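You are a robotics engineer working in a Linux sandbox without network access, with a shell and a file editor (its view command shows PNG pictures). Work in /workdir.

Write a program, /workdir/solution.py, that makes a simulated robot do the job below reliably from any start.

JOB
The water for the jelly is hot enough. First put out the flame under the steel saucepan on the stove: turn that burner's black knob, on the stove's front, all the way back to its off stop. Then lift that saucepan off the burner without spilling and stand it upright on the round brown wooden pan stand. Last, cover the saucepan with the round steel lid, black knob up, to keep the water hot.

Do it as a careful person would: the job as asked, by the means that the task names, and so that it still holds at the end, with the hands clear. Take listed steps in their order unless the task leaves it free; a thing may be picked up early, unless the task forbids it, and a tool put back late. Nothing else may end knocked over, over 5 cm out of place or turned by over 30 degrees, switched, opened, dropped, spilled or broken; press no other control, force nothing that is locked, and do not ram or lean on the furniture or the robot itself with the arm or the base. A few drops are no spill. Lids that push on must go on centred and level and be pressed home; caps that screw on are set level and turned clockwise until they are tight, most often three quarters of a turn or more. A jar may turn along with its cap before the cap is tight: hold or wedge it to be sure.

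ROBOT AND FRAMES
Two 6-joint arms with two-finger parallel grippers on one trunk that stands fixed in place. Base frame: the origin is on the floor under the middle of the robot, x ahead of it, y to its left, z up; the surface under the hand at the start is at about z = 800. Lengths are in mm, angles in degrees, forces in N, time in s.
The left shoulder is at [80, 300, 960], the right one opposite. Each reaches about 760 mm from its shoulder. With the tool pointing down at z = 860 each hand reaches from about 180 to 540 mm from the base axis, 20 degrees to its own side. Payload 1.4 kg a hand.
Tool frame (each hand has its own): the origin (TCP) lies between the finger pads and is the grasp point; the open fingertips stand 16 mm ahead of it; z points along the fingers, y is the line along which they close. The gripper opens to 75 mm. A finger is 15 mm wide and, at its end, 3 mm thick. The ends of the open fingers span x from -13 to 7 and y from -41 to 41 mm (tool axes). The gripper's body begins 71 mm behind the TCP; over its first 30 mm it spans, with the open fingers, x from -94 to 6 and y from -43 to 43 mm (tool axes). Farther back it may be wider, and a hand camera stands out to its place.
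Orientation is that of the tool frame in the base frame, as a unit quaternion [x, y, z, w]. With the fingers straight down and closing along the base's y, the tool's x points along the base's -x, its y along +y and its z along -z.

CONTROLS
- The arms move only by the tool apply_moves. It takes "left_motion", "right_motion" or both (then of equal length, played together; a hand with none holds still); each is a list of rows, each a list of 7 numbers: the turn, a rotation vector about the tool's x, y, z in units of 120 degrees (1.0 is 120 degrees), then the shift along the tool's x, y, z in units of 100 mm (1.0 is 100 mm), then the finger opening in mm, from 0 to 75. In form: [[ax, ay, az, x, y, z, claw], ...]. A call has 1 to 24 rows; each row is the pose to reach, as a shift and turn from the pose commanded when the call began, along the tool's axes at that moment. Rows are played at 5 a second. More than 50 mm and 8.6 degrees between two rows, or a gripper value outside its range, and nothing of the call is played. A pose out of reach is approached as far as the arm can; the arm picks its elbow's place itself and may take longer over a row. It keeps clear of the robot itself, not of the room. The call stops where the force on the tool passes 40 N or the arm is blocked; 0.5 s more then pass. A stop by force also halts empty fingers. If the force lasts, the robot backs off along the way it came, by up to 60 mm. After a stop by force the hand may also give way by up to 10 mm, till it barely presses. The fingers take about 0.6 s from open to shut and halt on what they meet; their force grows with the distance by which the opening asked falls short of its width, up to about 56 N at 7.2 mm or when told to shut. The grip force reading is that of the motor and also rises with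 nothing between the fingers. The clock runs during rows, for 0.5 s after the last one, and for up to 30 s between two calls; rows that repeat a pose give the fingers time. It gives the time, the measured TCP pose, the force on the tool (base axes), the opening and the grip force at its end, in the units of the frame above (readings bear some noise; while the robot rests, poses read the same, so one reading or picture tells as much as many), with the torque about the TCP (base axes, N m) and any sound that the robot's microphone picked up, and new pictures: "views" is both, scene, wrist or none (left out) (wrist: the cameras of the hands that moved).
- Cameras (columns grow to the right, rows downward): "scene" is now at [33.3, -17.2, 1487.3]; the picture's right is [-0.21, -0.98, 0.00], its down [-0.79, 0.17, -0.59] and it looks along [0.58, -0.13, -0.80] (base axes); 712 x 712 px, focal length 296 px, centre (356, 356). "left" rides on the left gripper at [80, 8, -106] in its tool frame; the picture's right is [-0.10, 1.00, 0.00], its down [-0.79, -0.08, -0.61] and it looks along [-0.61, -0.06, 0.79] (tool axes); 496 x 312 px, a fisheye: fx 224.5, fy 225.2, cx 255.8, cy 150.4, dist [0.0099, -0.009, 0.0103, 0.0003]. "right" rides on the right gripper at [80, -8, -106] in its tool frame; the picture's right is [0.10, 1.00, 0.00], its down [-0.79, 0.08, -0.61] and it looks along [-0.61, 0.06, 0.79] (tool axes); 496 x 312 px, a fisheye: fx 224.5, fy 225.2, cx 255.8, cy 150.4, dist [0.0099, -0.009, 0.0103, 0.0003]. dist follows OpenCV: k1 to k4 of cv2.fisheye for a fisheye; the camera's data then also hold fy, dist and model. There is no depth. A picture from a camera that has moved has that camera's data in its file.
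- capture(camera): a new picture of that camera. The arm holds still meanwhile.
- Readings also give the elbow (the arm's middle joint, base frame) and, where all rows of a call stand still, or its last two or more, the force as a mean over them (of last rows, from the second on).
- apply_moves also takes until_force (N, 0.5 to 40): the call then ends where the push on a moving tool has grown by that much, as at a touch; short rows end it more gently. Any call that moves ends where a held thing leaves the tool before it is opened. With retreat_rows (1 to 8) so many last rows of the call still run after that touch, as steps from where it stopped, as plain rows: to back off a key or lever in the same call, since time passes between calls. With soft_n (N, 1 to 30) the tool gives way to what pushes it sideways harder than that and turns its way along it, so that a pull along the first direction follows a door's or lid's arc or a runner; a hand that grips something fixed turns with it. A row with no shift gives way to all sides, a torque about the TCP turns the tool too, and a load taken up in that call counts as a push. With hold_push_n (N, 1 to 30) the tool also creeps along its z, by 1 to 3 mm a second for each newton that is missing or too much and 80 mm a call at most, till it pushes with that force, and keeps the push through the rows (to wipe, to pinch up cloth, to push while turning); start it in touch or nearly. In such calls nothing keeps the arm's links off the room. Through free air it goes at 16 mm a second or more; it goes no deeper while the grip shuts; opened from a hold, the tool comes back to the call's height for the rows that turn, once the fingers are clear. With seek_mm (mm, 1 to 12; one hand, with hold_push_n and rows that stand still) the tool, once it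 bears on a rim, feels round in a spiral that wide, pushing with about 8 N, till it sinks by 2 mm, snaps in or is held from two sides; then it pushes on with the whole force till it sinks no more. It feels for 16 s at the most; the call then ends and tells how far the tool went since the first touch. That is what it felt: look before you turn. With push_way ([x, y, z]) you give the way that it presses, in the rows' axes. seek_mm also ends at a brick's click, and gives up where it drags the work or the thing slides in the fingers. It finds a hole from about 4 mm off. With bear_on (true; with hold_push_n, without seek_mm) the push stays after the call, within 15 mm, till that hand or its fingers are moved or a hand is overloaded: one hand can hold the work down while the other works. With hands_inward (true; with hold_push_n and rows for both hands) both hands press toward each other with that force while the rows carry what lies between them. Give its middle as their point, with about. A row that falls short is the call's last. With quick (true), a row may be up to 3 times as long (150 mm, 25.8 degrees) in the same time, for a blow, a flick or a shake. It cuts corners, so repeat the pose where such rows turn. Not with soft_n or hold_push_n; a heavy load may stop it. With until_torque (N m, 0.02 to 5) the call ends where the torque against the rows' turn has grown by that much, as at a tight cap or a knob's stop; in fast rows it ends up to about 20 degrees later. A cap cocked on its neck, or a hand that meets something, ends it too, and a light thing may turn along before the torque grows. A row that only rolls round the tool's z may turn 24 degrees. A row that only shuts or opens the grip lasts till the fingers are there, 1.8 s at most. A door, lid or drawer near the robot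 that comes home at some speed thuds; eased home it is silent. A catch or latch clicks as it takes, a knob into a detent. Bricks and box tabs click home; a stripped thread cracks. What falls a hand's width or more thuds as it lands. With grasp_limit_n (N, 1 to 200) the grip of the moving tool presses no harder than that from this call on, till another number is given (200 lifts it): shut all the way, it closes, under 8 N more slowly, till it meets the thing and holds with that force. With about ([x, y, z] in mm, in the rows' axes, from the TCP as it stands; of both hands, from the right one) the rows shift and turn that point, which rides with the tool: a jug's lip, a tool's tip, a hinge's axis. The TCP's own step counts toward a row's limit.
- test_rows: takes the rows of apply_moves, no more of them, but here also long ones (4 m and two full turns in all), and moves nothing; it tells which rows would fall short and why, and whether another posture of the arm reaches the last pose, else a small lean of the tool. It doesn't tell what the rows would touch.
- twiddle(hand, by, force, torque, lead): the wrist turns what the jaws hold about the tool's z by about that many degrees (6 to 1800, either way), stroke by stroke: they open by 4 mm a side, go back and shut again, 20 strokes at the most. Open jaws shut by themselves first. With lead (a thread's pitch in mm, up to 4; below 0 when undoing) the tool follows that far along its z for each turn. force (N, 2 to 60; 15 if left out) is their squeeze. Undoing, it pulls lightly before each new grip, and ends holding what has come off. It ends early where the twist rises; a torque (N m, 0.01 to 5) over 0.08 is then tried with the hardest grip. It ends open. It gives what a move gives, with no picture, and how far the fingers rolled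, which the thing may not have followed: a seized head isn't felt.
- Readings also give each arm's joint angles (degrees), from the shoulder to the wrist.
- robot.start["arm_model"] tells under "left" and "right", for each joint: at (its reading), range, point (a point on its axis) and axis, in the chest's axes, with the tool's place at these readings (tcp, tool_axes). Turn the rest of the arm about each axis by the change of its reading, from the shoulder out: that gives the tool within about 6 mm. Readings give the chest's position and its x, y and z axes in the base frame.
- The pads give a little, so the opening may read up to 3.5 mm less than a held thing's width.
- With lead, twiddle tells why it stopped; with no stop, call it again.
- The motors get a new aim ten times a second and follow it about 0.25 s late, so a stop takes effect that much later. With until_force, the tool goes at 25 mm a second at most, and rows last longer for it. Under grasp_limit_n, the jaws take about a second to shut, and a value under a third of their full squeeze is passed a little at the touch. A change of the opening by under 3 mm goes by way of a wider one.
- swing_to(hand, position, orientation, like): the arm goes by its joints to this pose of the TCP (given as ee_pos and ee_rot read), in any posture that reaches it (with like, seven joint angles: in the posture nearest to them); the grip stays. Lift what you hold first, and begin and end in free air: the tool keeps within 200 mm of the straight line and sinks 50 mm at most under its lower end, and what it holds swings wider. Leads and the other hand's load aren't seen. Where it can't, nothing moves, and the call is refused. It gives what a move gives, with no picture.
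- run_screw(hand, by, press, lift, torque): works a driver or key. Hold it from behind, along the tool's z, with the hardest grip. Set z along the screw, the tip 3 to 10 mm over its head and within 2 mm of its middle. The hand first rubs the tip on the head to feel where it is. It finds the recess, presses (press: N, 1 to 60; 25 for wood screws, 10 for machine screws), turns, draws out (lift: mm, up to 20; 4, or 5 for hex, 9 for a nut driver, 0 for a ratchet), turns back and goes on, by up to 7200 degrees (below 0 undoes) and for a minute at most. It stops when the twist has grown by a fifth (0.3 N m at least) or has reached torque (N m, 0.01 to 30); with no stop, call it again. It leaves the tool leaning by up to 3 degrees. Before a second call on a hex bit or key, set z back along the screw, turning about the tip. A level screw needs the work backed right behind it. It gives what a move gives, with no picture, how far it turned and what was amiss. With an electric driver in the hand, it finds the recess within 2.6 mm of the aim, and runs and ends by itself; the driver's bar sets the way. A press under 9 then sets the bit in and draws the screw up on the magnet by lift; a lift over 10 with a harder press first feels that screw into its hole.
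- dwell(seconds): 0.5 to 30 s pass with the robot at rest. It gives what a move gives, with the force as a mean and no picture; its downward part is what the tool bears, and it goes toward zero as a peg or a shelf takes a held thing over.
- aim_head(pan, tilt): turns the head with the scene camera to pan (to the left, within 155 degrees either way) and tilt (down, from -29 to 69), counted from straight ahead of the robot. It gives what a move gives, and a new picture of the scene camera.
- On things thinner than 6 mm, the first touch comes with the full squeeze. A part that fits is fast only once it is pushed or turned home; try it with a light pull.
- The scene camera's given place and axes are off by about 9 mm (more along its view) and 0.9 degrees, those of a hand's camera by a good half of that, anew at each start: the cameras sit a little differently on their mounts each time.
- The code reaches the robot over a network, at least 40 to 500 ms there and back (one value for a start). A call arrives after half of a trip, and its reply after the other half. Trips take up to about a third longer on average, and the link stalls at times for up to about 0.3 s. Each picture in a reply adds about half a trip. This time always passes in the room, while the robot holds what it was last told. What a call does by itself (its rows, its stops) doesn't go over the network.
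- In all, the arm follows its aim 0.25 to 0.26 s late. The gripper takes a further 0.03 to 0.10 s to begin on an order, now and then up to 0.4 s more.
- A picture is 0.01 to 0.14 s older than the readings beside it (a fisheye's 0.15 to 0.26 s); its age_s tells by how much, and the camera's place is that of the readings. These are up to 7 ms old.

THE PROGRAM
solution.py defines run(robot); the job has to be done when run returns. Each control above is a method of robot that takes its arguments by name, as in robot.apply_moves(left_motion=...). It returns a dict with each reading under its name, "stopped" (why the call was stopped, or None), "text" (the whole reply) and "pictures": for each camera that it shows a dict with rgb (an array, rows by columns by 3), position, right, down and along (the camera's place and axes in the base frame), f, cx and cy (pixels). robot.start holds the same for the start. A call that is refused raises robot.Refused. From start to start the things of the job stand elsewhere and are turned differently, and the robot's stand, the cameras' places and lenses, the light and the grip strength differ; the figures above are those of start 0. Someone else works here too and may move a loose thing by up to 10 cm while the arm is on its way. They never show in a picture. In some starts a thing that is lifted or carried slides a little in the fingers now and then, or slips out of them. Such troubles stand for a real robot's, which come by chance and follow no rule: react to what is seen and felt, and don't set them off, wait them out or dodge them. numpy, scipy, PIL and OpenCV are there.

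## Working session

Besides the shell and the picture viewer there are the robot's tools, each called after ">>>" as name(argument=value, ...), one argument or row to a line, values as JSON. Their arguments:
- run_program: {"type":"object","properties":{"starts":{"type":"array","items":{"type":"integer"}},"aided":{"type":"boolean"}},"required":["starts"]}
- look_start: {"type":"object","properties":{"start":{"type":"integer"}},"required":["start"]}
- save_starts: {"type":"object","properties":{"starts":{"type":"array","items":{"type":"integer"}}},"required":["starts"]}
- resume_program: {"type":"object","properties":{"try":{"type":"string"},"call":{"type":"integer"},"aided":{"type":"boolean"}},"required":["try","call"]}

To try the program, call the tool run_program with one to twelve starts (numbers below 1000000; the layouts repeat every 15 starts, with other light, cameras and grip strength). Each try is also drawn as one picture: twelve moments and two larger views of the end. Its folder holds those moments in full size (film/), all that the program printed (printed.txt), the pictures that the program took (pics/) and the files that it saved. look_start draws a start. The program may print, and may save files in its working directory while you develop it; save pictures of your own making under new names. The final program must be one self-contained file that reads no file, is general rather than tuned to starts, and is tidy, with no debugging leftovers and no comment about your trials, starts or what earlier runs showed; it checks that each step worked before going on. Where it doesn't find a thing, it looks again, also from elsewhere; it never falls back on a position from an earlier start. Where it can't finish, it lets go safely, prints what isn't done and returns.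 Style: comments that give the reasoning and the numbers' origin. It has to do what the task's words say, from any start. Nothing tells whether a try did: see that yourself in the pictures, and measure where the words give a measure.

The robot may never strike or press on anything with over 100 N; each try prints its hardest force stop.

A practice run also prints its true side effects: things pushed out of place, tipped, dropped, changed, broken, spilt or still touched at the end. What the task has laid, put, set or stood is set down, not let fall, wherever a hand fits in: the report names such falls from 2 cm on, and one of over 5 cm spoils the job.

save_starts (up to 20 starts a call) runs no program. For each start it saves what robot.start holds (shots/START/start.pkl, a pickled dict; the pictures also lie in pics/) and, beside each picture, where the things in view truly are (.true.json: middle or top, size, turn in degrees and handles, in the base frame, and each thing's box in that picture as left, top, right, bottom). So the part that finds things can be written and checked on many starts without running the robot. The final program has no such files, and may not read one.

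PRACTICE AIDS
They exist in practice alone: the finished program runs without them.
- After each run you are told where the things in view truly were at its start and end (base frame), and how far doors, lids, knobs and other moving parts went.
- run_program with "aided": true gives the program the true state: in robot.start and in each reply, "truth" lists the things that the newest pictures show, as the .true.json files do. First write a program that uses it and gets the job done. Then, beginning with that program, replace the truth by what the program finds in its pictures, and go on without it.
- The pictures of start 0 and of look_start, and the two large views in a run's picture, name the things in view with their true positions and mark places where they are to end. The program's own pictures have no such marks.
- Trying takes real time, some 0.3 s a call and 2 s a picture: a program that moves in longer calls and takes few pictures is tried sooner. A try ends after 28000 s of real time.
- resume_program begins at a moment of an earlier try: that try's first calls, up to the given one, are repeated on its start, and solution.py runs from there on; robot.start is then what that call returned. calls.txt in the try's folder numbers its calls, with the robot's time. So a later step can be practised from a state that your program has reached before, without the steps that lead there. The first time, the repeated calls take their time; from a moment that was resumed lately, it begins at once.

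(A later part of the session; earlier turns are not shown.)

View /workdir/dev/img/a.png

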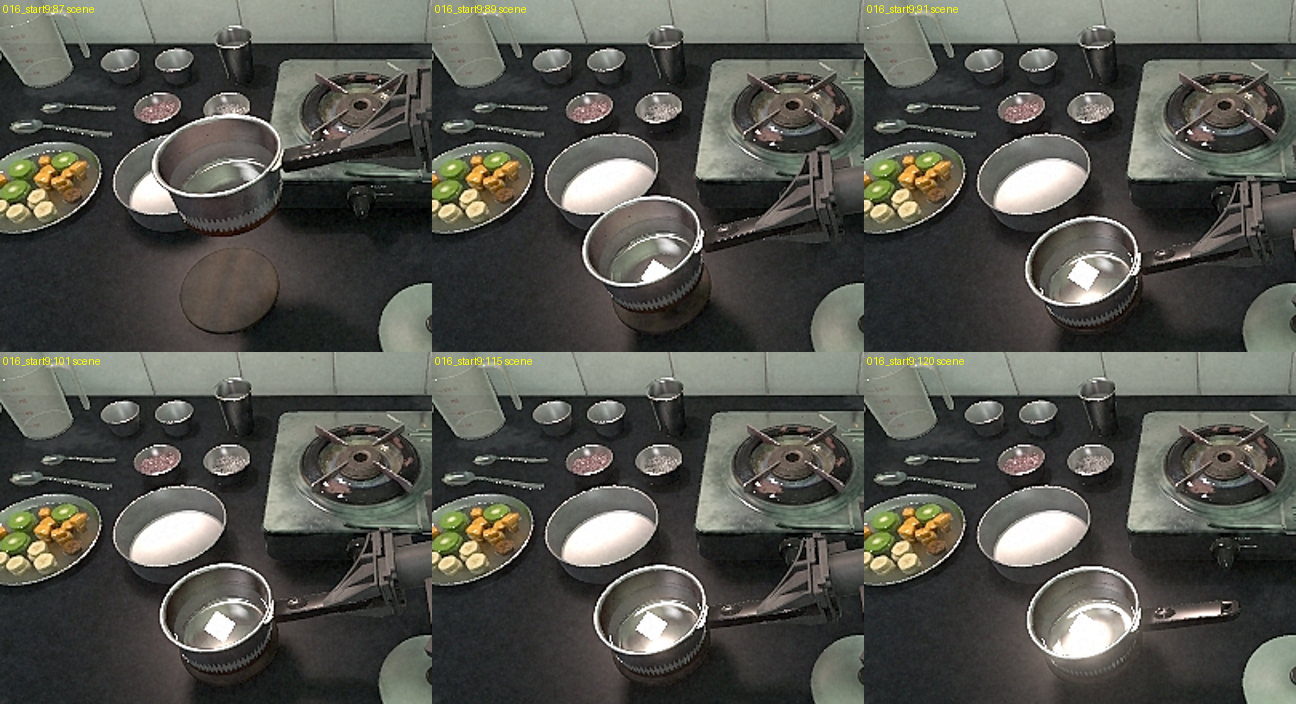

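```bash
cd /workdir/dev; wc -l *.py | tail -40; cat core.py
```

```text
    16 mont.py
    43 rec.py
   160 see.py
   113 see_old.py
    12 t1.py
    27 t10.py
    15 t11.py
    33 t12.py
    49 t13.py
    34 t14.py
    40 t15.py
    11 t16.py
    14 t17.py
    25 t18.py
    24 t19.py
    10 t2.py
    34 t20.py
    14 t21.py
    25 t22.py
    13 t23.py
    21 t24.py
     5 t25.py
    23 t26.py
     9 t27.py
     7 t28.py
    15 t29.py
    16 t3.py
    12 t30.py
    19 t31.py
    25 t32.py
     5 t33.py
    12 t4.py
    21 t5.py
    21 t6.py
    22 t7.py
    11 t8.py
    26 t9.py
   215 things.py
   197 things_v1.py
  3365 total
import re
from collections import namedtuple

import cv2
import numpy as np
from scipy.ndimage import map_coordinates
from scipy.optimize import least_squares
from scipy.spatial.transform import Rotation

X, Y, Z = UPRIGHT = np.eye(3)
COUNTER = 800
# A swing may sink by 50 mm; from this height it still clears the pan's handle on the stand.
SWING_HEIGHT = COUNTER + 205


class Failed(Exception):
    """A step cannot be finished. The text says why; `back_to` names an earlier step that has to be done again."""

    def __init__(self, text, back_to=None):
        super().__init__(text)
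        self.back_to = back_to


# ---------------------------------------------------------------- geometry

def unit(v):
    return np.asarray(v, float) / np.linalg.norm(v, axis=-1, keepdims=True)


def turn(vector):
    """The rotation matrix of a rotation vector in degrees."""
    return cv2.Rodrigues(np.radians(np.asarray(vector, float)))[0]


def turn_vector(matrix):
    return np.degrees(Rotation.from_matrix(matrix).as_rotvec())


def pointing(pitch, yaw=0.0):
    """Tool axes with the fingers `pitch` below level, `yaw` to the left, closing sideways."""
    return turn(Z * yaw) @ turn(Y * (pitch - 90)) @ np.diag([-1.0, 1.0, -1.0])


def leaning(normal, start=Z):
    """The least turn that takes `start` to `normal`."""
    axis = np.cross(start, normal)
    return turn(axis / (np.linalg.norm(axis) + 1e-12) * angle_between(start, normal))


def angle_between(a, b):
    return float(np.degrees(np.arctan2(np.linalg.norm(np.cross(a, b)), a @ b)))


def bearing(v):
    return np.degrees(np.arctan2(v[1], v[0]))


def apart(a, b):
    """Distance seen from above."""
    return float(np.hypot(a[0] - b[0], a[1] - b[1]))


def at_height(point, z):
    return np.array([point[0], point[1], z], float)


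def ease(count, ramp):
    """`count` fractions up to 1 at an even pace, gathering and losing speed over `ramp` steps."""
    step = np.arange(count) + 0.5
    pace = np.minimum(1, np.minimum(step, count - step) / ramp)
    return np.cumsum(pace) / pace.sum()


# ---------------------------------------------------------------- the robot

HEAD_POSES = (0, 50), (20, 56), (-20, 56), (0, 40)  # pan and tilt; the first shows the whole counter


class Rig:
    """The robot with its latest readings."""

    def __init__(self, robot):
        self.robot = robot
        self.readings = dict(robot.start)
        self.left, self.right = Arm(self, "left"), Arm(self, "right")
        self.arms = self.left, self.right
        self.head = None

    def call(self, control, **arguments):
        reply = getattr(self.robot, control)(**arguments)
        self.readings.update(reply)
        return reply

    def look(self):
        return View(self.call("capture", camera="scene")["pictures"]["scene"])

    def survey(self, **finders):
        """Find these things in one picture of the head's camera, from other angles if need be."""
        for head in (self.head or HEAD_POSES[0], *HEAD_POSES):
            if head == self.head:
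                view = self.look()
            else:
                view = View(self.call("aim_head", pan=head[0], tilt=head[1])["pictures"]["scene"])
                self.head = head
            found = {name: find(view) for name, find in finders.items()}
            missing = [name for name in found if found[name] is None]
            if not missing:
                return view, *found.values()
        raise Failed(f"the {missing[0]} is not to be seen")


class Arm:
    """One arm. A pose is a pair: the TCP's place and the matrix of the tool's axes."""

    JOINTS = [0, 1, 3, 4, 5, 6]  # the third of the seven listed joints is fixed

    def __init__(self, rig, side):
        self.rig, self.side, self.sign = rig, side, 1 if side == "left" else -1
        model = rig.readings["arm_model"][side]
        chest, axes = np.array(rig.readings["chest position"]), np.array(rig.readings["chest axes"])
        self.home = np.array(model["at"])[self.JOINTS]
        self.low, self.high = np.array(model["range"])[self.JOINTS].T
        self.points = chest + np.array(model["point"])[self.JOINTS] @ axes
        self.axes = unit(np.array(model["axis"])[self.JOINTS] @ axes)
        self.home_pose = (chest + model["tcp"] @ axes,
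                          Rotation.from_matrix((model["tool_axes"] @ axes).T).as_matrix())
        self.aim = self.pose  # the commanded pose, from which rows are counted
        self.opening = 75
        self.trail = []  # the commanded poses of each call since the fingers last moved
        self.parked = False
        self.eye_error = np.zeros(3)  # of the hand camera's given place, in tool axes

    @property
    def pose(self):
        readings = self.rig.readings
        return (np.array(readings[self.side + "_ee_pos"]),
                Rotation.from_quat(readings[self.side + "_ee_rot"]).as_matrix())

    @property
    def joints(self):
        return np.array(self.rig.readings[self.side + "_joint angles"])[self.JOINTS]

    @property
    def gap(self):
        return self.rig.readings[self.side + "_finger_gap"]

    def forward(self, joints):
        """The pose at these joint angles, and a point on and the direction of each joint's axis."""
        shift, rotation, points, axes = np.zeros(3), np.eye(3), [], []
        for point, axis, angle in zip(self.points, self.axes, joints - self.home):
            points.append(rotation @ point + shift)
            axes.append(rotation @ axis)
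            rotation = rotation @ turn(axis * angle)
            shift = points[-1] - rotation @ point
        place, tool = self.home_pose
        return (rotation @ place + shift, rotation @ tool), np.array(points), np.array(axes)

    def solve(self, pose, joints=None):
        """Joint angles for a pose by damped least squares, or None if it is out of reach."""
        joints = self.home if joints is None else joints
        for _ in range(40):
            (place, tool), points, axes = self.forward(joints)
            # A radian counts like 200 mm, about the length of the hand.
            error = np.r_[pose[0] - place, 200 * np.radians(turn_vector(pose[1] @ tool.T))]
            if np.linalg.norm(error) < 0.2:
                return joints
            jacobian = np.c_[np.cross(axes, place - points), 200 * axes]
            step = np.degrees(np.linalg.solve(jacobian @ jacobian.T + 100 * np.eye(6), jacobian @ error))
            joints = np.clip(joints + step * min(1, 25 / abs(step).max()), self.low, self.high)
        return None

    def room(self, *poses):
        """The degrees that the tightest joint has left at these poses; below 0 if one is out of reach."""
        least, joints = np.inf, None
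        for pose in poses:
            joints = self.solve(pose, joints)
            if joints is None:
                return -1.0
            least = min(least, (joints - self.low).min(), (self.high - joints).min())
        return least

    def play(self, aims, step=25, **options):
        """Command these poses in turn, in rows of at most `step` mm. A stop raises Failed."""
        self.parked = False
        poses = [self.aim]
        for place, tool in aims:
            start, start_tool = poses[-1]
            spin = turn_vector(tool @ start_tool.T)
            # The robot allows 50 mm and 8.6 degrees a row.
            count = int(max(np.linalg.norm(place - start) / step, np.linalg.norm(spin) / min(8.5, step / 4))) + 1
            poses += [(start + (place - start) * k / count, turn(spin * k / count) @ start_tool)
                      for k in range(1, count + 1)]
        for first in range(0, len(poses) - 1, 24):
            origin, axes = self.aim
            batch = poses[first:first + 25]
            rows = [np.r_[turn_vector(axes.T @ tool) / 120, (place - origin) @ axes / 100, self.opening].tolist()
                    for place, tool in batch[1:]]
            reply = self.rig.call("apply_moves", **{self.side + "_motion": rows}, **options)
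            last_row = re.search(r"row (\d+)", reply["stopped"] or "")
            self.trail.append(batch[:int(last_row[1]) + 1] if last_row else batch)
            self.arrive(reply, batch[-1])
        return reply

    def arrive(self, reply, aim):
        self.aim = self.pose if reply["stopped"] else aim
        if reply["stopped"]:
            raise Failed(f"the {self.side} arm {reply['stopped']}")

    def move(self, *poses, within=np.inf, step=25):
        """Go straight through these poses, allowing for how the soft joints trail their command now.

        Friction changes that lag on the way, so what is left beyond `within` mm is worked off.
        """
        for _ in range(3):
            place, tool = self.pose
            self.play([(self.aim[0] + p - place, r @ tool.T @ self.aim[1]) for p, r in poses], step)
            poses = poses[-1:]
            if np.linalg.norm(self.pose[0] - poses[0][0]) < within:
                break

    def swing(self, pose):
        """A long way through free air: up, across by the joints, and down to the pose."""
        (place, tool), height = self.pose, max(pose[0][2], SWING_HEIGHT)
        if place[2] < SWING_HEIGHT - 15:
            self.move((at_height(place, SWING_HEIGHT), tool))
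        above = at_height(pose[0], height), pose[1]
        self.parked = False
        self.arrive(self.rig.call("swing_to", hand=self.side, position=above[0].tolist(),
                                  orientation=Rotation.from_matrix(above[1]).as_quat().tolist()), above)
        if height > pose[0][2]:
            self.play([pose])

    def grip(self, opening, force=200):
        self.opening, self.trail = opening, []
        self.play([self.aim] * 3, grasp_limit_n=force)
        return self.gap

    def back_off(self, distance):
        """Draw the fingers back the way they point."""
        place, tool = self.pose
        self.move((place - distance * tool[:, 2], tool))

    def park(self):
        """Out to its own side, where it hides nothing from the head."""
        self.swing((np.array([270, 510 * self.sign, SWING_HEIGHT]), pointing(65, 45 * self.sign)))
        self.parked = True

    def put_back(self):
        """Return what the fingers hold, call by call along the way it came."""
        if self.opening == 0 and self.gap > 8:
            for batch in self.trail[::-1]:
                self.play(batch[-2::-1] or batch, step=49.9)

    def withdraw(self):
        """Leave off after a mishap. Each part is tried, even if the one before it is stopped."""
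        for part in self.put_back, lambda: self.grip(70), lambda: self.back_off(90), self.park:
            try:
                part()
            except (Failed, self.rig.robot.Refused) as trouble:
                print("While withdrawing,", trouble)

    def look(self):
        """A picture from the hand. It comes with a still row, as the arm settles on after a move."""
        reply = self.play([self.aim], views="wrist")
        return View(reply["pictures"][self.side], self.pose[1] @ self.eye_error)
```

```bash
cd /workdir/dev; cat job.py
```

```text
# ---------------------------------------------------------------- getting ready

class Known:
    """What the steps have found out and hand on. Places are as the head sees them."""
    burner = None  # the pan's rim on the burner
    stand = None  # the stand, which the pan later hides
    heading = None  # of the pan's handle, as the hand last held it
    rim = None  # the pan's rim on the stand


def calibrate(arm):
    """Find where the hand's camera truly sits, from its own fingers against the pale wall."""
    for height, yaw in (300, -10), (360, 15):
        arm.swing((np.array([400, 330 * arm.sign, COUNTER + height]), pointing(15, yaw * arm.sign)))
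        place, tool = arm.pose
        support, (seen, _) = arm.look().find(fingers_model(arm.gap), arm.pose, grid(*[(15, 1.5)] * 3), tries=1)[0]
        note('      eye', (seen - place) @ tool, round(support, 2))  #DEV
        if support > 0.6:
            arm.eye_error = (seen - place) @ tool
            break
    arm.park()


def get_ready(rig, known):
    for arm in rig.arms:
        calibrate(arm)


# ---------------------------------------------------------------- the knob

KNOB_ROLL = 30  # to either side; the wrist has no room for more at every place of the knob


def hand_at_knob(knob, back, roll=0.0, up=0.0):
    """Pitched by 42 degrees, the camera below the hand clears the counter and faces the knob squarely."""
    spin = turn(X * roll)
    return knob + spin @ [-back, 0, up], spin @ pointing(42)


def turn_knob(arm, knob, by):
    """One stroke toward off."""
    arm.move(hand_at_knob(knob, 55, -KNOB_ROLL), within=3)
    # The bar tapers and sheds the fingers, so they take it at its root, 19 mm before the base.
    for back in (35, 19, 19):
        knob, _ = see_knob(arm, knob)
        arm.move(hand_at_knob(knob, back, -KNOB_ROLL), within=2)
    # 12 N turns the knob, and lets the fingers slide round it at the stop instead of forcing that.
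    if arm.grip(0, 12) > 12:
        note('      knob gap', arm.gap, 'at', (arm.pose[0] - knob))  #DEV
        place, tool = arm.aim
        spins = [turn(X * roll) for roll in np.linspace(5, by, int(by / 5))]
        try:
            arm.play([(knob + spin @ (place - knob), spin @ tool) for spin in spins])
        except Failed as trouble:  # the pointer will tell what came of it
            print("While turning the knob,", trouble)
        tp('left burner knob')  #DEV
    arm.grip(75)
    arm.move(hand_at_knob(knob, 55, by - KNOB_ROLL), hand_at_knob(knob, 55, 0, 10))


def put_out_flame(rig, known):
    """Turn the knob before the pan's burner to its off stop."""
    _, known.burner = rig.survey(pan=find_pan)
    knob = at_height(known.burner - KNOB_BEFORE_BURNER * X, KNOB_HEIGHT)
    arm = max(rig.arms, key=lambda arm: arm.room(hand_at_knob(knob, 90, 0, 25), hand_at_knob(knob, 10, -KNOB_ROLL),
                                                 hand_at_knob(knob, 10), hand_at_knob(knob, 10, KNOB_ROLL)))
    arm.swing(hand_at_knob(knob, 160, 0, 110))
    arm.move(hand_at_knob(knob, 105, 0, 35))
    knob, angle = see_knob(arm, knob)
    before = None
    for _ in range(6):
        # 25 degrees more than is left, as the wrist gives way and the pointer is read within about 5.
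        by = min(2 * KNOB_ROLL, max(angle or 0, 0) + 25) if angle is not None else 2 * KNOB_ROLL
        turn_knob(arm, knob, by)
        before, (knob, angle) = angle, see_knob(arm, knob)
        if None not in (before, angle) and before + 15 <= by and (angle <= 4 or before - 2 <= angle <= 10):
            break
    else:
        raise Failed("the knob does not come to its off stop")
    arm.move(hand_at_knob(knob, 160, 0, 110))
    arm.park()


# ---------------------------------------------------------------- the pan

# N m a degree. The three wrist joints are soft, and they yield a little more than they read.
STIFFNESS = np.radians([80, 80, 80, 9, 9, 9])


def hand_at_handle(pan, back=0.0):
    """From behind, one finger above the handle and one below, so that their length bears the pan's leverage."""
    tool = pan[1] @ HANDLE_AXES @ np.c_[-Y, Z, -X]
    # 10 mm short of the middle leaves 18 between the handle's end and the gripper's body.
    return pan[0] + pan[1] @ HANDLE_MIDDLE + tool @ [8, 0, -10 - back], tool


class HeldPan:
    """The pan in the hand. A state is (x, y and z of its rim, its turn since the grip, the share of it borne)."""

    def __init__(self, arm, pan, hand):
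        self.arm, self.pan, self.hand = arm, pan, hand
        self.state = np.r_[pan[0], 0, 0]

    def pan_at(self, state):
        return state[:3], turn(Z * state[3]) @ self.pan[1]

    def hand_at(self, state):
        spin = turn(Z * state[3])
        return state[:3] + spin @ (self.hand[0] - self.pan[0]), spin @ self.hand[1]

    def raised(self, by):
        return np.r_[self.state[:3] + by * Z, self.state[3], 1]

    def levers(self, state, joints):
        """The lever of the pan's weight about each joint, in mm."""
        _, points, axes = self.arm.forward(joints)
        place, tilt = self.pan_at(state)
        return (np.cross(place + tilt @ PAN_WEIGHT_AT - points, -Z) * axes).sum(axis=1)

    def resting_state(self, place, turns=range(-30, 131, 3)):
        """The turn with which the wrist bears the pan most easily at a place.

        With a lever of about 300 mm it sags so far that the robot takes the arm for blocked.
        """
        options, joints = [], self.arm.solve(self.hand)
        for turned in turns:
            state = np.r_[place, turned, 1]
            solved = self.arm.solve(self.hand_at(state), joints)
            if solved is not None:
                joints = solved
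                room = min((joints - self.arm.low).min(), (self.arm.high - joints).min())
                options.append((abs(self.levers(state, joints)[3:]).max() + 8 * max(0, 10 - room), turned))
        if not options:
            raise Failed("the stand is out of reach with the pan")
        note('      resting', place, min(options))  #DEV
        return np.r_[place, min(options)[1], 1]

    def carry(self, *legs):
        """Through (state, rows) in one go, commanding each joint as much too far as the weight bends it back."""
        aims, joints = [], self.arm.joints
        if self.state[4] == 0:  # first take up the weight
            legs = (self.raised(0), 3), *legs
        for goal, rows in legs:
            # Three rows to gather and lose speed keep the water calm.
            for share in ease(rows, 3 if rows > 6 else 1):
                state = self.state + (goal - self.state) * share
                solved = self.arm.solve(self.hand_at(state), joints)
                joints = joints if solved is None else solved
                torques = PAN_WEIGHT * state[4] * self.levers(state, joints) / 1000
                aims.append(self.arm.forward(joints - torques / STIFFNESS)[0])
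            self.state = goal
        try:
            self.arm.play(aims, step=49.9)
        except Failed as trouble:
            # The wrist cannot hold the pan where it has stopped, so it goes on to a place where it can.
            print("While carrying the pan,", trouble)
            stop = self.arm.trail[-1][-1][0]
            if self.arm.gap >= 8:
                self.arm.play(aims[np.argmin([np.linalg.norm(place - stop) for place, _ in aims]):], step=49.9)
        note('      state', self.state); tp()  #DEV
        if self.arm.gap < 8:
            raise Failed("the pan has slipped out of the fingers")

    def set_down(self, place):
        """Lower the pan and hand its weight over gradually, so that the hand does not spring up when it opens."""
        there = np.r_[place, self.state[3], 1]
        self.carry((there, 10), (there * [1, 1, 1, 1, 0], 10))


def take_pan(arm, pan):
    """Feel the way onto the handle by sight. Returns the pan in the hand."""
    arm.opening = 70
    arm.swing(hand_at_handle(pan, 150))
    view, pan = see_pan(arm, pan, turned=20)
    if flame_shows(view, pan):
        raise Failed("the flame still burns", back_to=put_out_flame)
    # The fingertips reach the handle's end at 70 mm.
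    for back in (95, 45, 0):
        arm.move(hand_at_handle(pan, back), within=4)
        _, pan = see_pan(arm, pan)
        note('      pan in tool', (pan[0] + pan[1] @ HANDLE_MIDDLE - arm.pose[0]) @ arm.pose[1], turn_vector(pan[1] @ turn(Z * 180)))  #DEV
    arm.move(hand_at_handle(pan), within=3)
    if not 10 < arm.grip(0) < 18:  # the handle is 14 mm thick
        raise Failed("the fingers have missed the handle")
    note('      pan in tool', (pan[0] + pan[1] @ HANDLE_MIDDLE - arm.pose[0]) @ arm.pose[1]); tp()  #DEV
    return HeldPan(arm, pan, arm.pose)


def lower_pan(rig, held, goal, shift):
    """From the halt until the head sees the rim at `goal`. `shift` leads from the head's view to the hand's."""
    for _ in range(3):
        held.carry((held.resting_state(goal + shift + 45 * Z, held.state[3] + np.arange(-21, 22, 3)), 14))
        view = rig.look()
        rim = find_pan(view, STAND_TOP + 45, near(goal, 60))
        note('      rim at hover', None if rim is None else rim - goal)  #DEV
        if rim is not None:
            shift[:2] = (held.state[:3] - rim)[:2]
        held.set_down(goal + shift)
        view = rig.look()
        rim = find_pan(view, STAND_TOP, near(goal, 60))
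        note('      rim down', None if rim is None else rim - goal)  #DEV
        # The stand is 12 mm wider all round than the pan's foot.
        if rim is None or apart(rim, goal) < 12:
            break
        shift[:2] = (held.state[:3] - rim)[:2]
    return view


def carry_pan(rig, known, held, start):
    """From `start`, its rim as the head saw it, onto the stand."""
    shift = held.state[:3] - start
    for _ in range(3):
        # The first halt is high and behind the stand, so that the head sees both. The wrist cannot bear the
        # pan at rest over the burner, so lift and swing are one call, whose 24 rows reach up to y = 180.
        behind = np.array([known.stand[0] + 45, min(known.stand[1] - 25, 180), BURNER_TOP + PAN_HEIGHT + 60])
        held.carry((held.raised(60), 3), (held.resting_state(behind + shift), 17))
        stand = follow_stand(rig.look(), known.stand)
        view = lower_pan(rig, held, at_height(stand, STAND_TOP + PAN_HEIGHT), shift)
        # Under the pan so little of the stand shows that its place is up to 30 mm off.
        known.stand = follow_stand(view, stand, beyond=40)
        if known.stand is stand:
            return


def locate_pan(view, known):
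    """On the burner, or where an earlier attempt has left it."""
    rim = find_pan(view)
    if rim is None and known.heading is not None:
        rim = find_pan(view, STAND_TOP, FRONT_OF_COUNTER)
    return rim


def move_pan(rig, known):
    """Stand the pan in the middle of its stand."""
    arm = rig.right  # the handle then swings to the right, away from the things on the counter
    view, rim = rig.survey(pan=lambda view: locate_pan(view, known))
    on_burner = rim[2] > BURNER_TOP
    pan = rim, turn(Z * (180 if on_burner else known.heading))  # on the stove the handle points to the cook
    if on_burner:
        view, known.stand = rig.survey(stand=find_stand)
        plan = HeldPan(arm, pan, hand_at_handle(pan))
        pan_to_be = plan.pan_at(plan.resting_state(at_height(known.stand, STAND_TOP + PAN_HEIGHT)))
        lid = find_lid(view)
        if lid is not None and plan_cover(rig, known, lid, pan_to_be).rating < 0:
            lay_lid_aside(rig, known, view, lid, pan, pan_to_be)
    held = take_pan(arm, pan)
    try:
        carry_pan(rig, known, held, rim)
    finally:
        known.heading = bearing(-arm.pose[1][:, 2])
    arm.grip(70)
    tp()  #DEV
    arm.back_off(90)
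    arm.park()
    view, known.rim = rig.survey(pan=lambda view: find_pan(view, STAND_TOP, near(known.stand)))
    known.stand = follow_stand(view, known.stand, beyond=40)
    note('      rim at end', known.rim - known.stand); tp(); tp('wooden pan stand')  #DEV
    if apart(known.rim, known.stand) > 20:
        raise Failed("the pan does not stand in the middle of its stand")


# ---------------------------------------------------------------- the lid

# Balls that take in the hand (x, y, z and radius in the tool frame): fingers, body, wrist and camera.
HAND = np.array([[-10, 0, -25, 40], [-20, 0, -86, 50], [-62, 0, -86, 50], [0, 0, -150, 50], [0, 0, -220, 50],
                 [40, 0, -106, 20], [80, 0, -106, 28]])
LID_IN_HAND = np.array([-2, 0, 6])  # the knob's head so near the fingertips keeps them 4 mm off the steel
LID_OPENING = 60
LID_CARRIED = STAND_TOP + 115 + 35 - LID_EDGE  # its edge 35 mm above the tip of the pan's handle


def hand_at_lid(knob, tool, back=0.0):
    return knob - tool @ (LID_IN_HAND + back * Z), tool


def obstacles(known, pan):
    """Points 15 mm inside what the hand must keep off: the pan's handle and rim, and the stove's front edge."""
    stove = at_height(known.burner - (STOVE_BEFORE_BURNER - 15) * X, STOVE_TOP - 15)
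    return np.r_[handle_line(pan), pan[0] + arc(60, -15, count=16)[0], stove + np.outer(range(-500, 131, 30), Y)]


def clearance(hand, points):
    balls = hand[0] + HAND[:, :3] @ hand[1].T
    return (np.linalg.norm(balls[:, None] - points, axis=2) - HAND[:, 3:]).min() - 15


# Over 0, the rating says that the hand keeps 10 mm off all obstacles and that no joint is at its end.
Plan = namedtuple("Plan", "rating arm tool tool_there")


def plan_hand(rig, points, way, way_there):
    """The arm and its tool axes for the two ends of the lid's way (the knob's places from the lowest up).

    The pitch is the same at both ends, so that the lid stays level.
    """
    def rate(arm, pitch, yaw, way):
        outward = unit(at_height(way[0] - arm.points[0], 0))
        tool = pointing(pitch, bearing(outward) + yaw)
        poses = [hand_at_lid(way[0], tool, back) for back in (100, 50)] + [hand_at_lid(knob, tool) for knob in way]
        gap = min(clearance(pose, points) for pose in poses)
        # 25 mm further out, as the head's places are that uncertain.
        room = arm.room(*[(place + 25 * outward, tool) for place, _ in poses[2:]])
        return (min(room, gap - 10, 20) if room >= 0 else -100) - abs(yaw) / 10, tool

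    plans = []
    for arm in rig.arms:
        for pitch in range(40, 76, 5):
            ratings, tools = zip(*[max((rate(arm, pitch, yaw, end) for yaw in (0, -20, 20)), key=lambda rated: rated[0])
                                   for end in (way, way_there)])
            # The steeper the hand, the further the camera below it stays from the counter.
            plans.append(Plan(min(ratings) + min(0, pitch - 55) / 2, arm, *tools))
    plan = max(plans, key=lambda plan: plan.rating)
    note('      plan', round(plan[0]), plan[1].side, [(round(angle_between(t[:, 2], Z) - 90), round(bearing(t[:, 2]))) for t in plan[2:]])  #DEV
    return plan


def way_up(known, lid, pan):
    """The knob's way to carrying height: flat out from under the stove's knobs, then low from under the handle."""
    if lid[2] > pan[0][2]:
        return [lid, at_height(lid, LID_CARRIED)]
    # The knobs stand out by 25 mm from their base, and 25 more are for the head's errors.
    deepest = known.burner[0] - KNOB_BEFORE_BURNER - 50 - LID_RADIUS
    free = np.array([min(lid[0], deepest), lid[1], lid[2]])
    places = free + grid((150, 10), (150, 10))[:, :3]
    to_handle = np.linalg.norm((places[:, None] - handle_line(pan))[..., :2], axis=2).min(axis=1)
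    to_pan = np.linalg.norm((places - pan[0])[:, :2], axis=1)
    clear = (places[:, 0] <= deepest) & (to_handle > LID_RADIUS + 50) & (to_pan > LID_RADIUS + 95)
    out = min(places[clear], key=lambda place: apart(place, free), default=free)
    # While the pan is on the stove, only flat things lie in the way.
    top = LID_CARRIED if pan[0][2] < BURNER_TOP else LID_ON_COUNTER + 70
    return [lid, free + 4 * Z, free + 30 * Z, out + 30 * Z, at_height(out, top)]


def plan_cover(rig, known, lid, pan):
    way_there = [pan[0] + LID_OVER_RIM * Z, at_height(pan[0], LID_CARRIED)]
    return plan_hand(rig, obstacles(known, pan), way_up(known, lid, pan), way_there)


def grip_lid(arm, lid, tool):
    """Close on the knob of a lid that the hand has just seen. Returns the lid's pose in the tool frame."""
    if np.linalg.norm(hand_at_lid(lid[0], tool)[0] - arm.pose[0]) > 3:
        arm.move(hand_at_lid(lid[0], tool), within=2)
    if not 24 < arm.grip(0, 30) < 34:  # the head is 30 mm wide
        raise Failed("the fingers have missed the lid's knob")
    place, tool = arm.pose
    return (lid[0] - place) @ tool, tool.T @ lid[1]


def lift_lid(arm, way, tool):
    """Take the lid by sight and lift it along its way. Returns its pose as it lay, and in the tool frame."""
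    arm.opening = LID_OPENING
    arm.swing(hand_at_lid(way[0] + 15 * Z, tool, 100))
    lid = see_level(arm, "lid", LID_MODEL, (way[0], UPRIGHT), reach=48)
    for back in (45, 15, 0):
        arm.move(hand_at_lid(lid[0], tool, back), within=2)
        lid = see_level(arm, "lid", LID_MODEL, lid)
    note('      lid in tool', (lid[0] - arm.pose[0]) @ arm.pose[1], lid[1][:, 2] * 57); tp('saucepan lid')  #DEV
    held = grip_lid(arm, lid, tool)
    arm.move(*[hand_at_lid(knob + lid[0] - way[0], tool) for knob in way[1:]])
    return lid, see_lid_in_hand(arm, held)


def lay_lid(arm, held, seat, tool):
    """From above onto `seat`, a pose for the lid, however it has come to sit in the fingers."""
    for up in (35, 10, 0):
        if up > 0:
            held = see_lid_in_hand(arm, held)
            note('      held', held[0], angle_between(held[1][:, 2], tool.T @ Z)); tp('saucepan lid')  #DEV
        level = leaning(seat[1][:, 2], tool @ held[1][:, 2]) @ tool
        arm.move((seat[0] + up * Z - level @ held[0], level), within=3 if up > 10 else 1.5, step=12)
    tp('saucepan lid')  #DEV
    arm.grip(LID_OPENING)
    tp('saucepan lid')  #DEV


def lay_lid_aside(rig, known, view, lid, pan, pan_to_be):
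    """Lay the lid on the nearest bare spot from which the hand can later take it to the pan, if there is one."""
    bare = bare_counter(view)
    disc = np.concatenate([arc(radius)[0] for radius in range(10, LID_RADIUS + 16, 5)])
    # Between the counter's front edge, 495 mm before the burner, and the stove's knobs.
    spots = [np.array([known.burner[0] - x, y, LID_ON_COUNTER]) for x in (345, 385) for y in range(-560, 561, 20)]
    way = way_up(known, lid, pan)
    for spot in sorted(spots, key=lambda spot: apart(spot, lid)):
        covered = at_height(spot, COUNTER) + disc
        covered = covered[np.linalg.norm((covered - lid)[:, :2], axis=1) > LID_RADIUS + 16]  # not the lid itself
        if min(apart(spot, point) for point in handle_line(pan_to_be)) < 110 or apart(spot, pan_to_be[0]) < 200:
            continue
        if not bare(covered).all():
            continue
        way_there = way_up(known, spot, pan)
        rating, arm, tool, tool_there = plan_hand(rig, obstacles(known, pan), way, way_there)
        if rating > 0 and plan_cover(rig, known, spot, pan_to_be).rating > 5:
            note('      aside', spot)  #DEV
            seen, held = lift_lid(arm, way, tool)
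            shift = seen[0] - lid
            arm.move(*[hand_at_lid(knob + shift, tool_there) for knob in way_there[:2:-1]])
            lay_lid(arm, held, (spot + shift, UPRIGHT), tool_there)
            arm.back_off(60)
            arm.park()
            return


def see_seat(arm, rim, tool):
    """The lid will hide the pan from the hand, so the empty hand first goes to see where the lid belongs."""
    arm.opening = LID_OPENING
    arm.swing(hand_at_lid(rim + (LID_OVER_RIM + 30) * Z, tool, 80))
    seen = see_level(arm, "pan's rim", rim_model, (rim, UPRIGHT), reach=48)
    for up in (35, 10):
        arm.move(hand_at_lid(seen[0] + (LID_OVER_RIM + up) * Z, tool), within=3)
        seen = see_level(arm, "pan's rim", rim_model, seen)
        note('      seat', seen[0], seen[1][:, 2] * 57)  #DEV
    return seen[0] + LID_OVER_RIM * seen[1][:, 2], seen[1]


def cover_pan(rig, known):
    """Lay the lid on the pan, flat and in the middle."""
    def on_pan(view):
        return find_lid(view, known.rim[2] + LID_OVER_RIM, near(known.rim, 70))

    def on_counter(view):
        return find_lid(view, pan=known.rim)

    view = rig.look()
    askew = on_pan(view) if on_counter(view) is None else None
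    if askew is not None:  # from an earlier attempt; it hides the rim
        pan = known.rim, turn(Z * known.heading)
        lay_lid_aside(rig, known, view, askew, pan, pan)
    _, rim, lid = rig.survey(pan=lambda view: find_pan(view, STAND_TOP, near(known.rim)), lid=on_counter)
    if apart(rim, known.stand) > 25:
        raise Failed("the pan is no longer on its stand", back_to=move_pan)
    pan = rim, turn(Z * known.heading)
    _, arm, tool, tool_there = plan_cover(rig, known, lid, pan)
    seat = see_seat(arm, rim, tool_there)
    _, held = lift_lid(arm, way_up(known, lid, pan), tool)
    moved = find_pan(rig.look(), STAND_TOP, near(rim))
    note('      pan meanwhile', None if moved is None else moved - rim)  #DEV
    if moved is not None and apart(moved, rim) > 12:
        raise Failed("the pan has been moved")
    arm.move(hand_at_lid(seat[0] + (LID_CARRIED - LID_OVER_RIM - rim[2]) * Z, tool_there))
    for last in (False, False, True):
        lay_lid(arm, held, seat, tool_there)
        lid = see_level(arm, "lid", LID_MODEL, seat)
        note('      laid', lid[0] - seat[0], angle_between(lid[1][:, 2], seat[1][:, 2]))  #DEV
        # From about 5 mm off the middle, the lid's skirt rides on the rim.
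        if apart(lid[0], seat[0]) < 4 or last:
            break
        held = grip_lid(arm, lid, tool_there)
        arm.move(hand_at_lid(lid[0] + 35 * Z, tool_there))
    arm.back_off(60)
    arm.park()
    _, lid = rig.survey(lid=on_pan)
    note('      lid at end', lid - rim); tp('saucepan lid'); tp()  #DEV
    if apart(lid, rim) > 15:
        raise Failed("the lid does not lie in the middle of the pan")


# ---------------------------------------------------------------- the job

STEPS = {put_out_flame: "putting out the flame", move_pan: "standing the pan on its stand",
         cover_pan: "covering the pan"}


def run(robot):
    rig, known = Rig(robot), Known()
    steps, mishaps = [get_ready, *STEPS], 0
    step = 0
    while step < len(steps):
        try:
            steps[step](rig, known)
            step += 1
        except (Failed, robot.Refused) as trouble:
            print("Mishap:", trouble)
            note('MISHAP', trouble)  #DEV
            for arm in rig.arms:
                if not arm.parked:
                    arm.withdraw()
            step = steps.index(getattr(trouble, "back_to", None) or steps[step])
            mishaps += 1
            if mishaps == 6:
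                print("Not done:", "; ".join(STEPS[left] for left in steps[max(step, 1):]))
                return
    print("Done: the flame is out, and the pan stands covered on its stand.")
```

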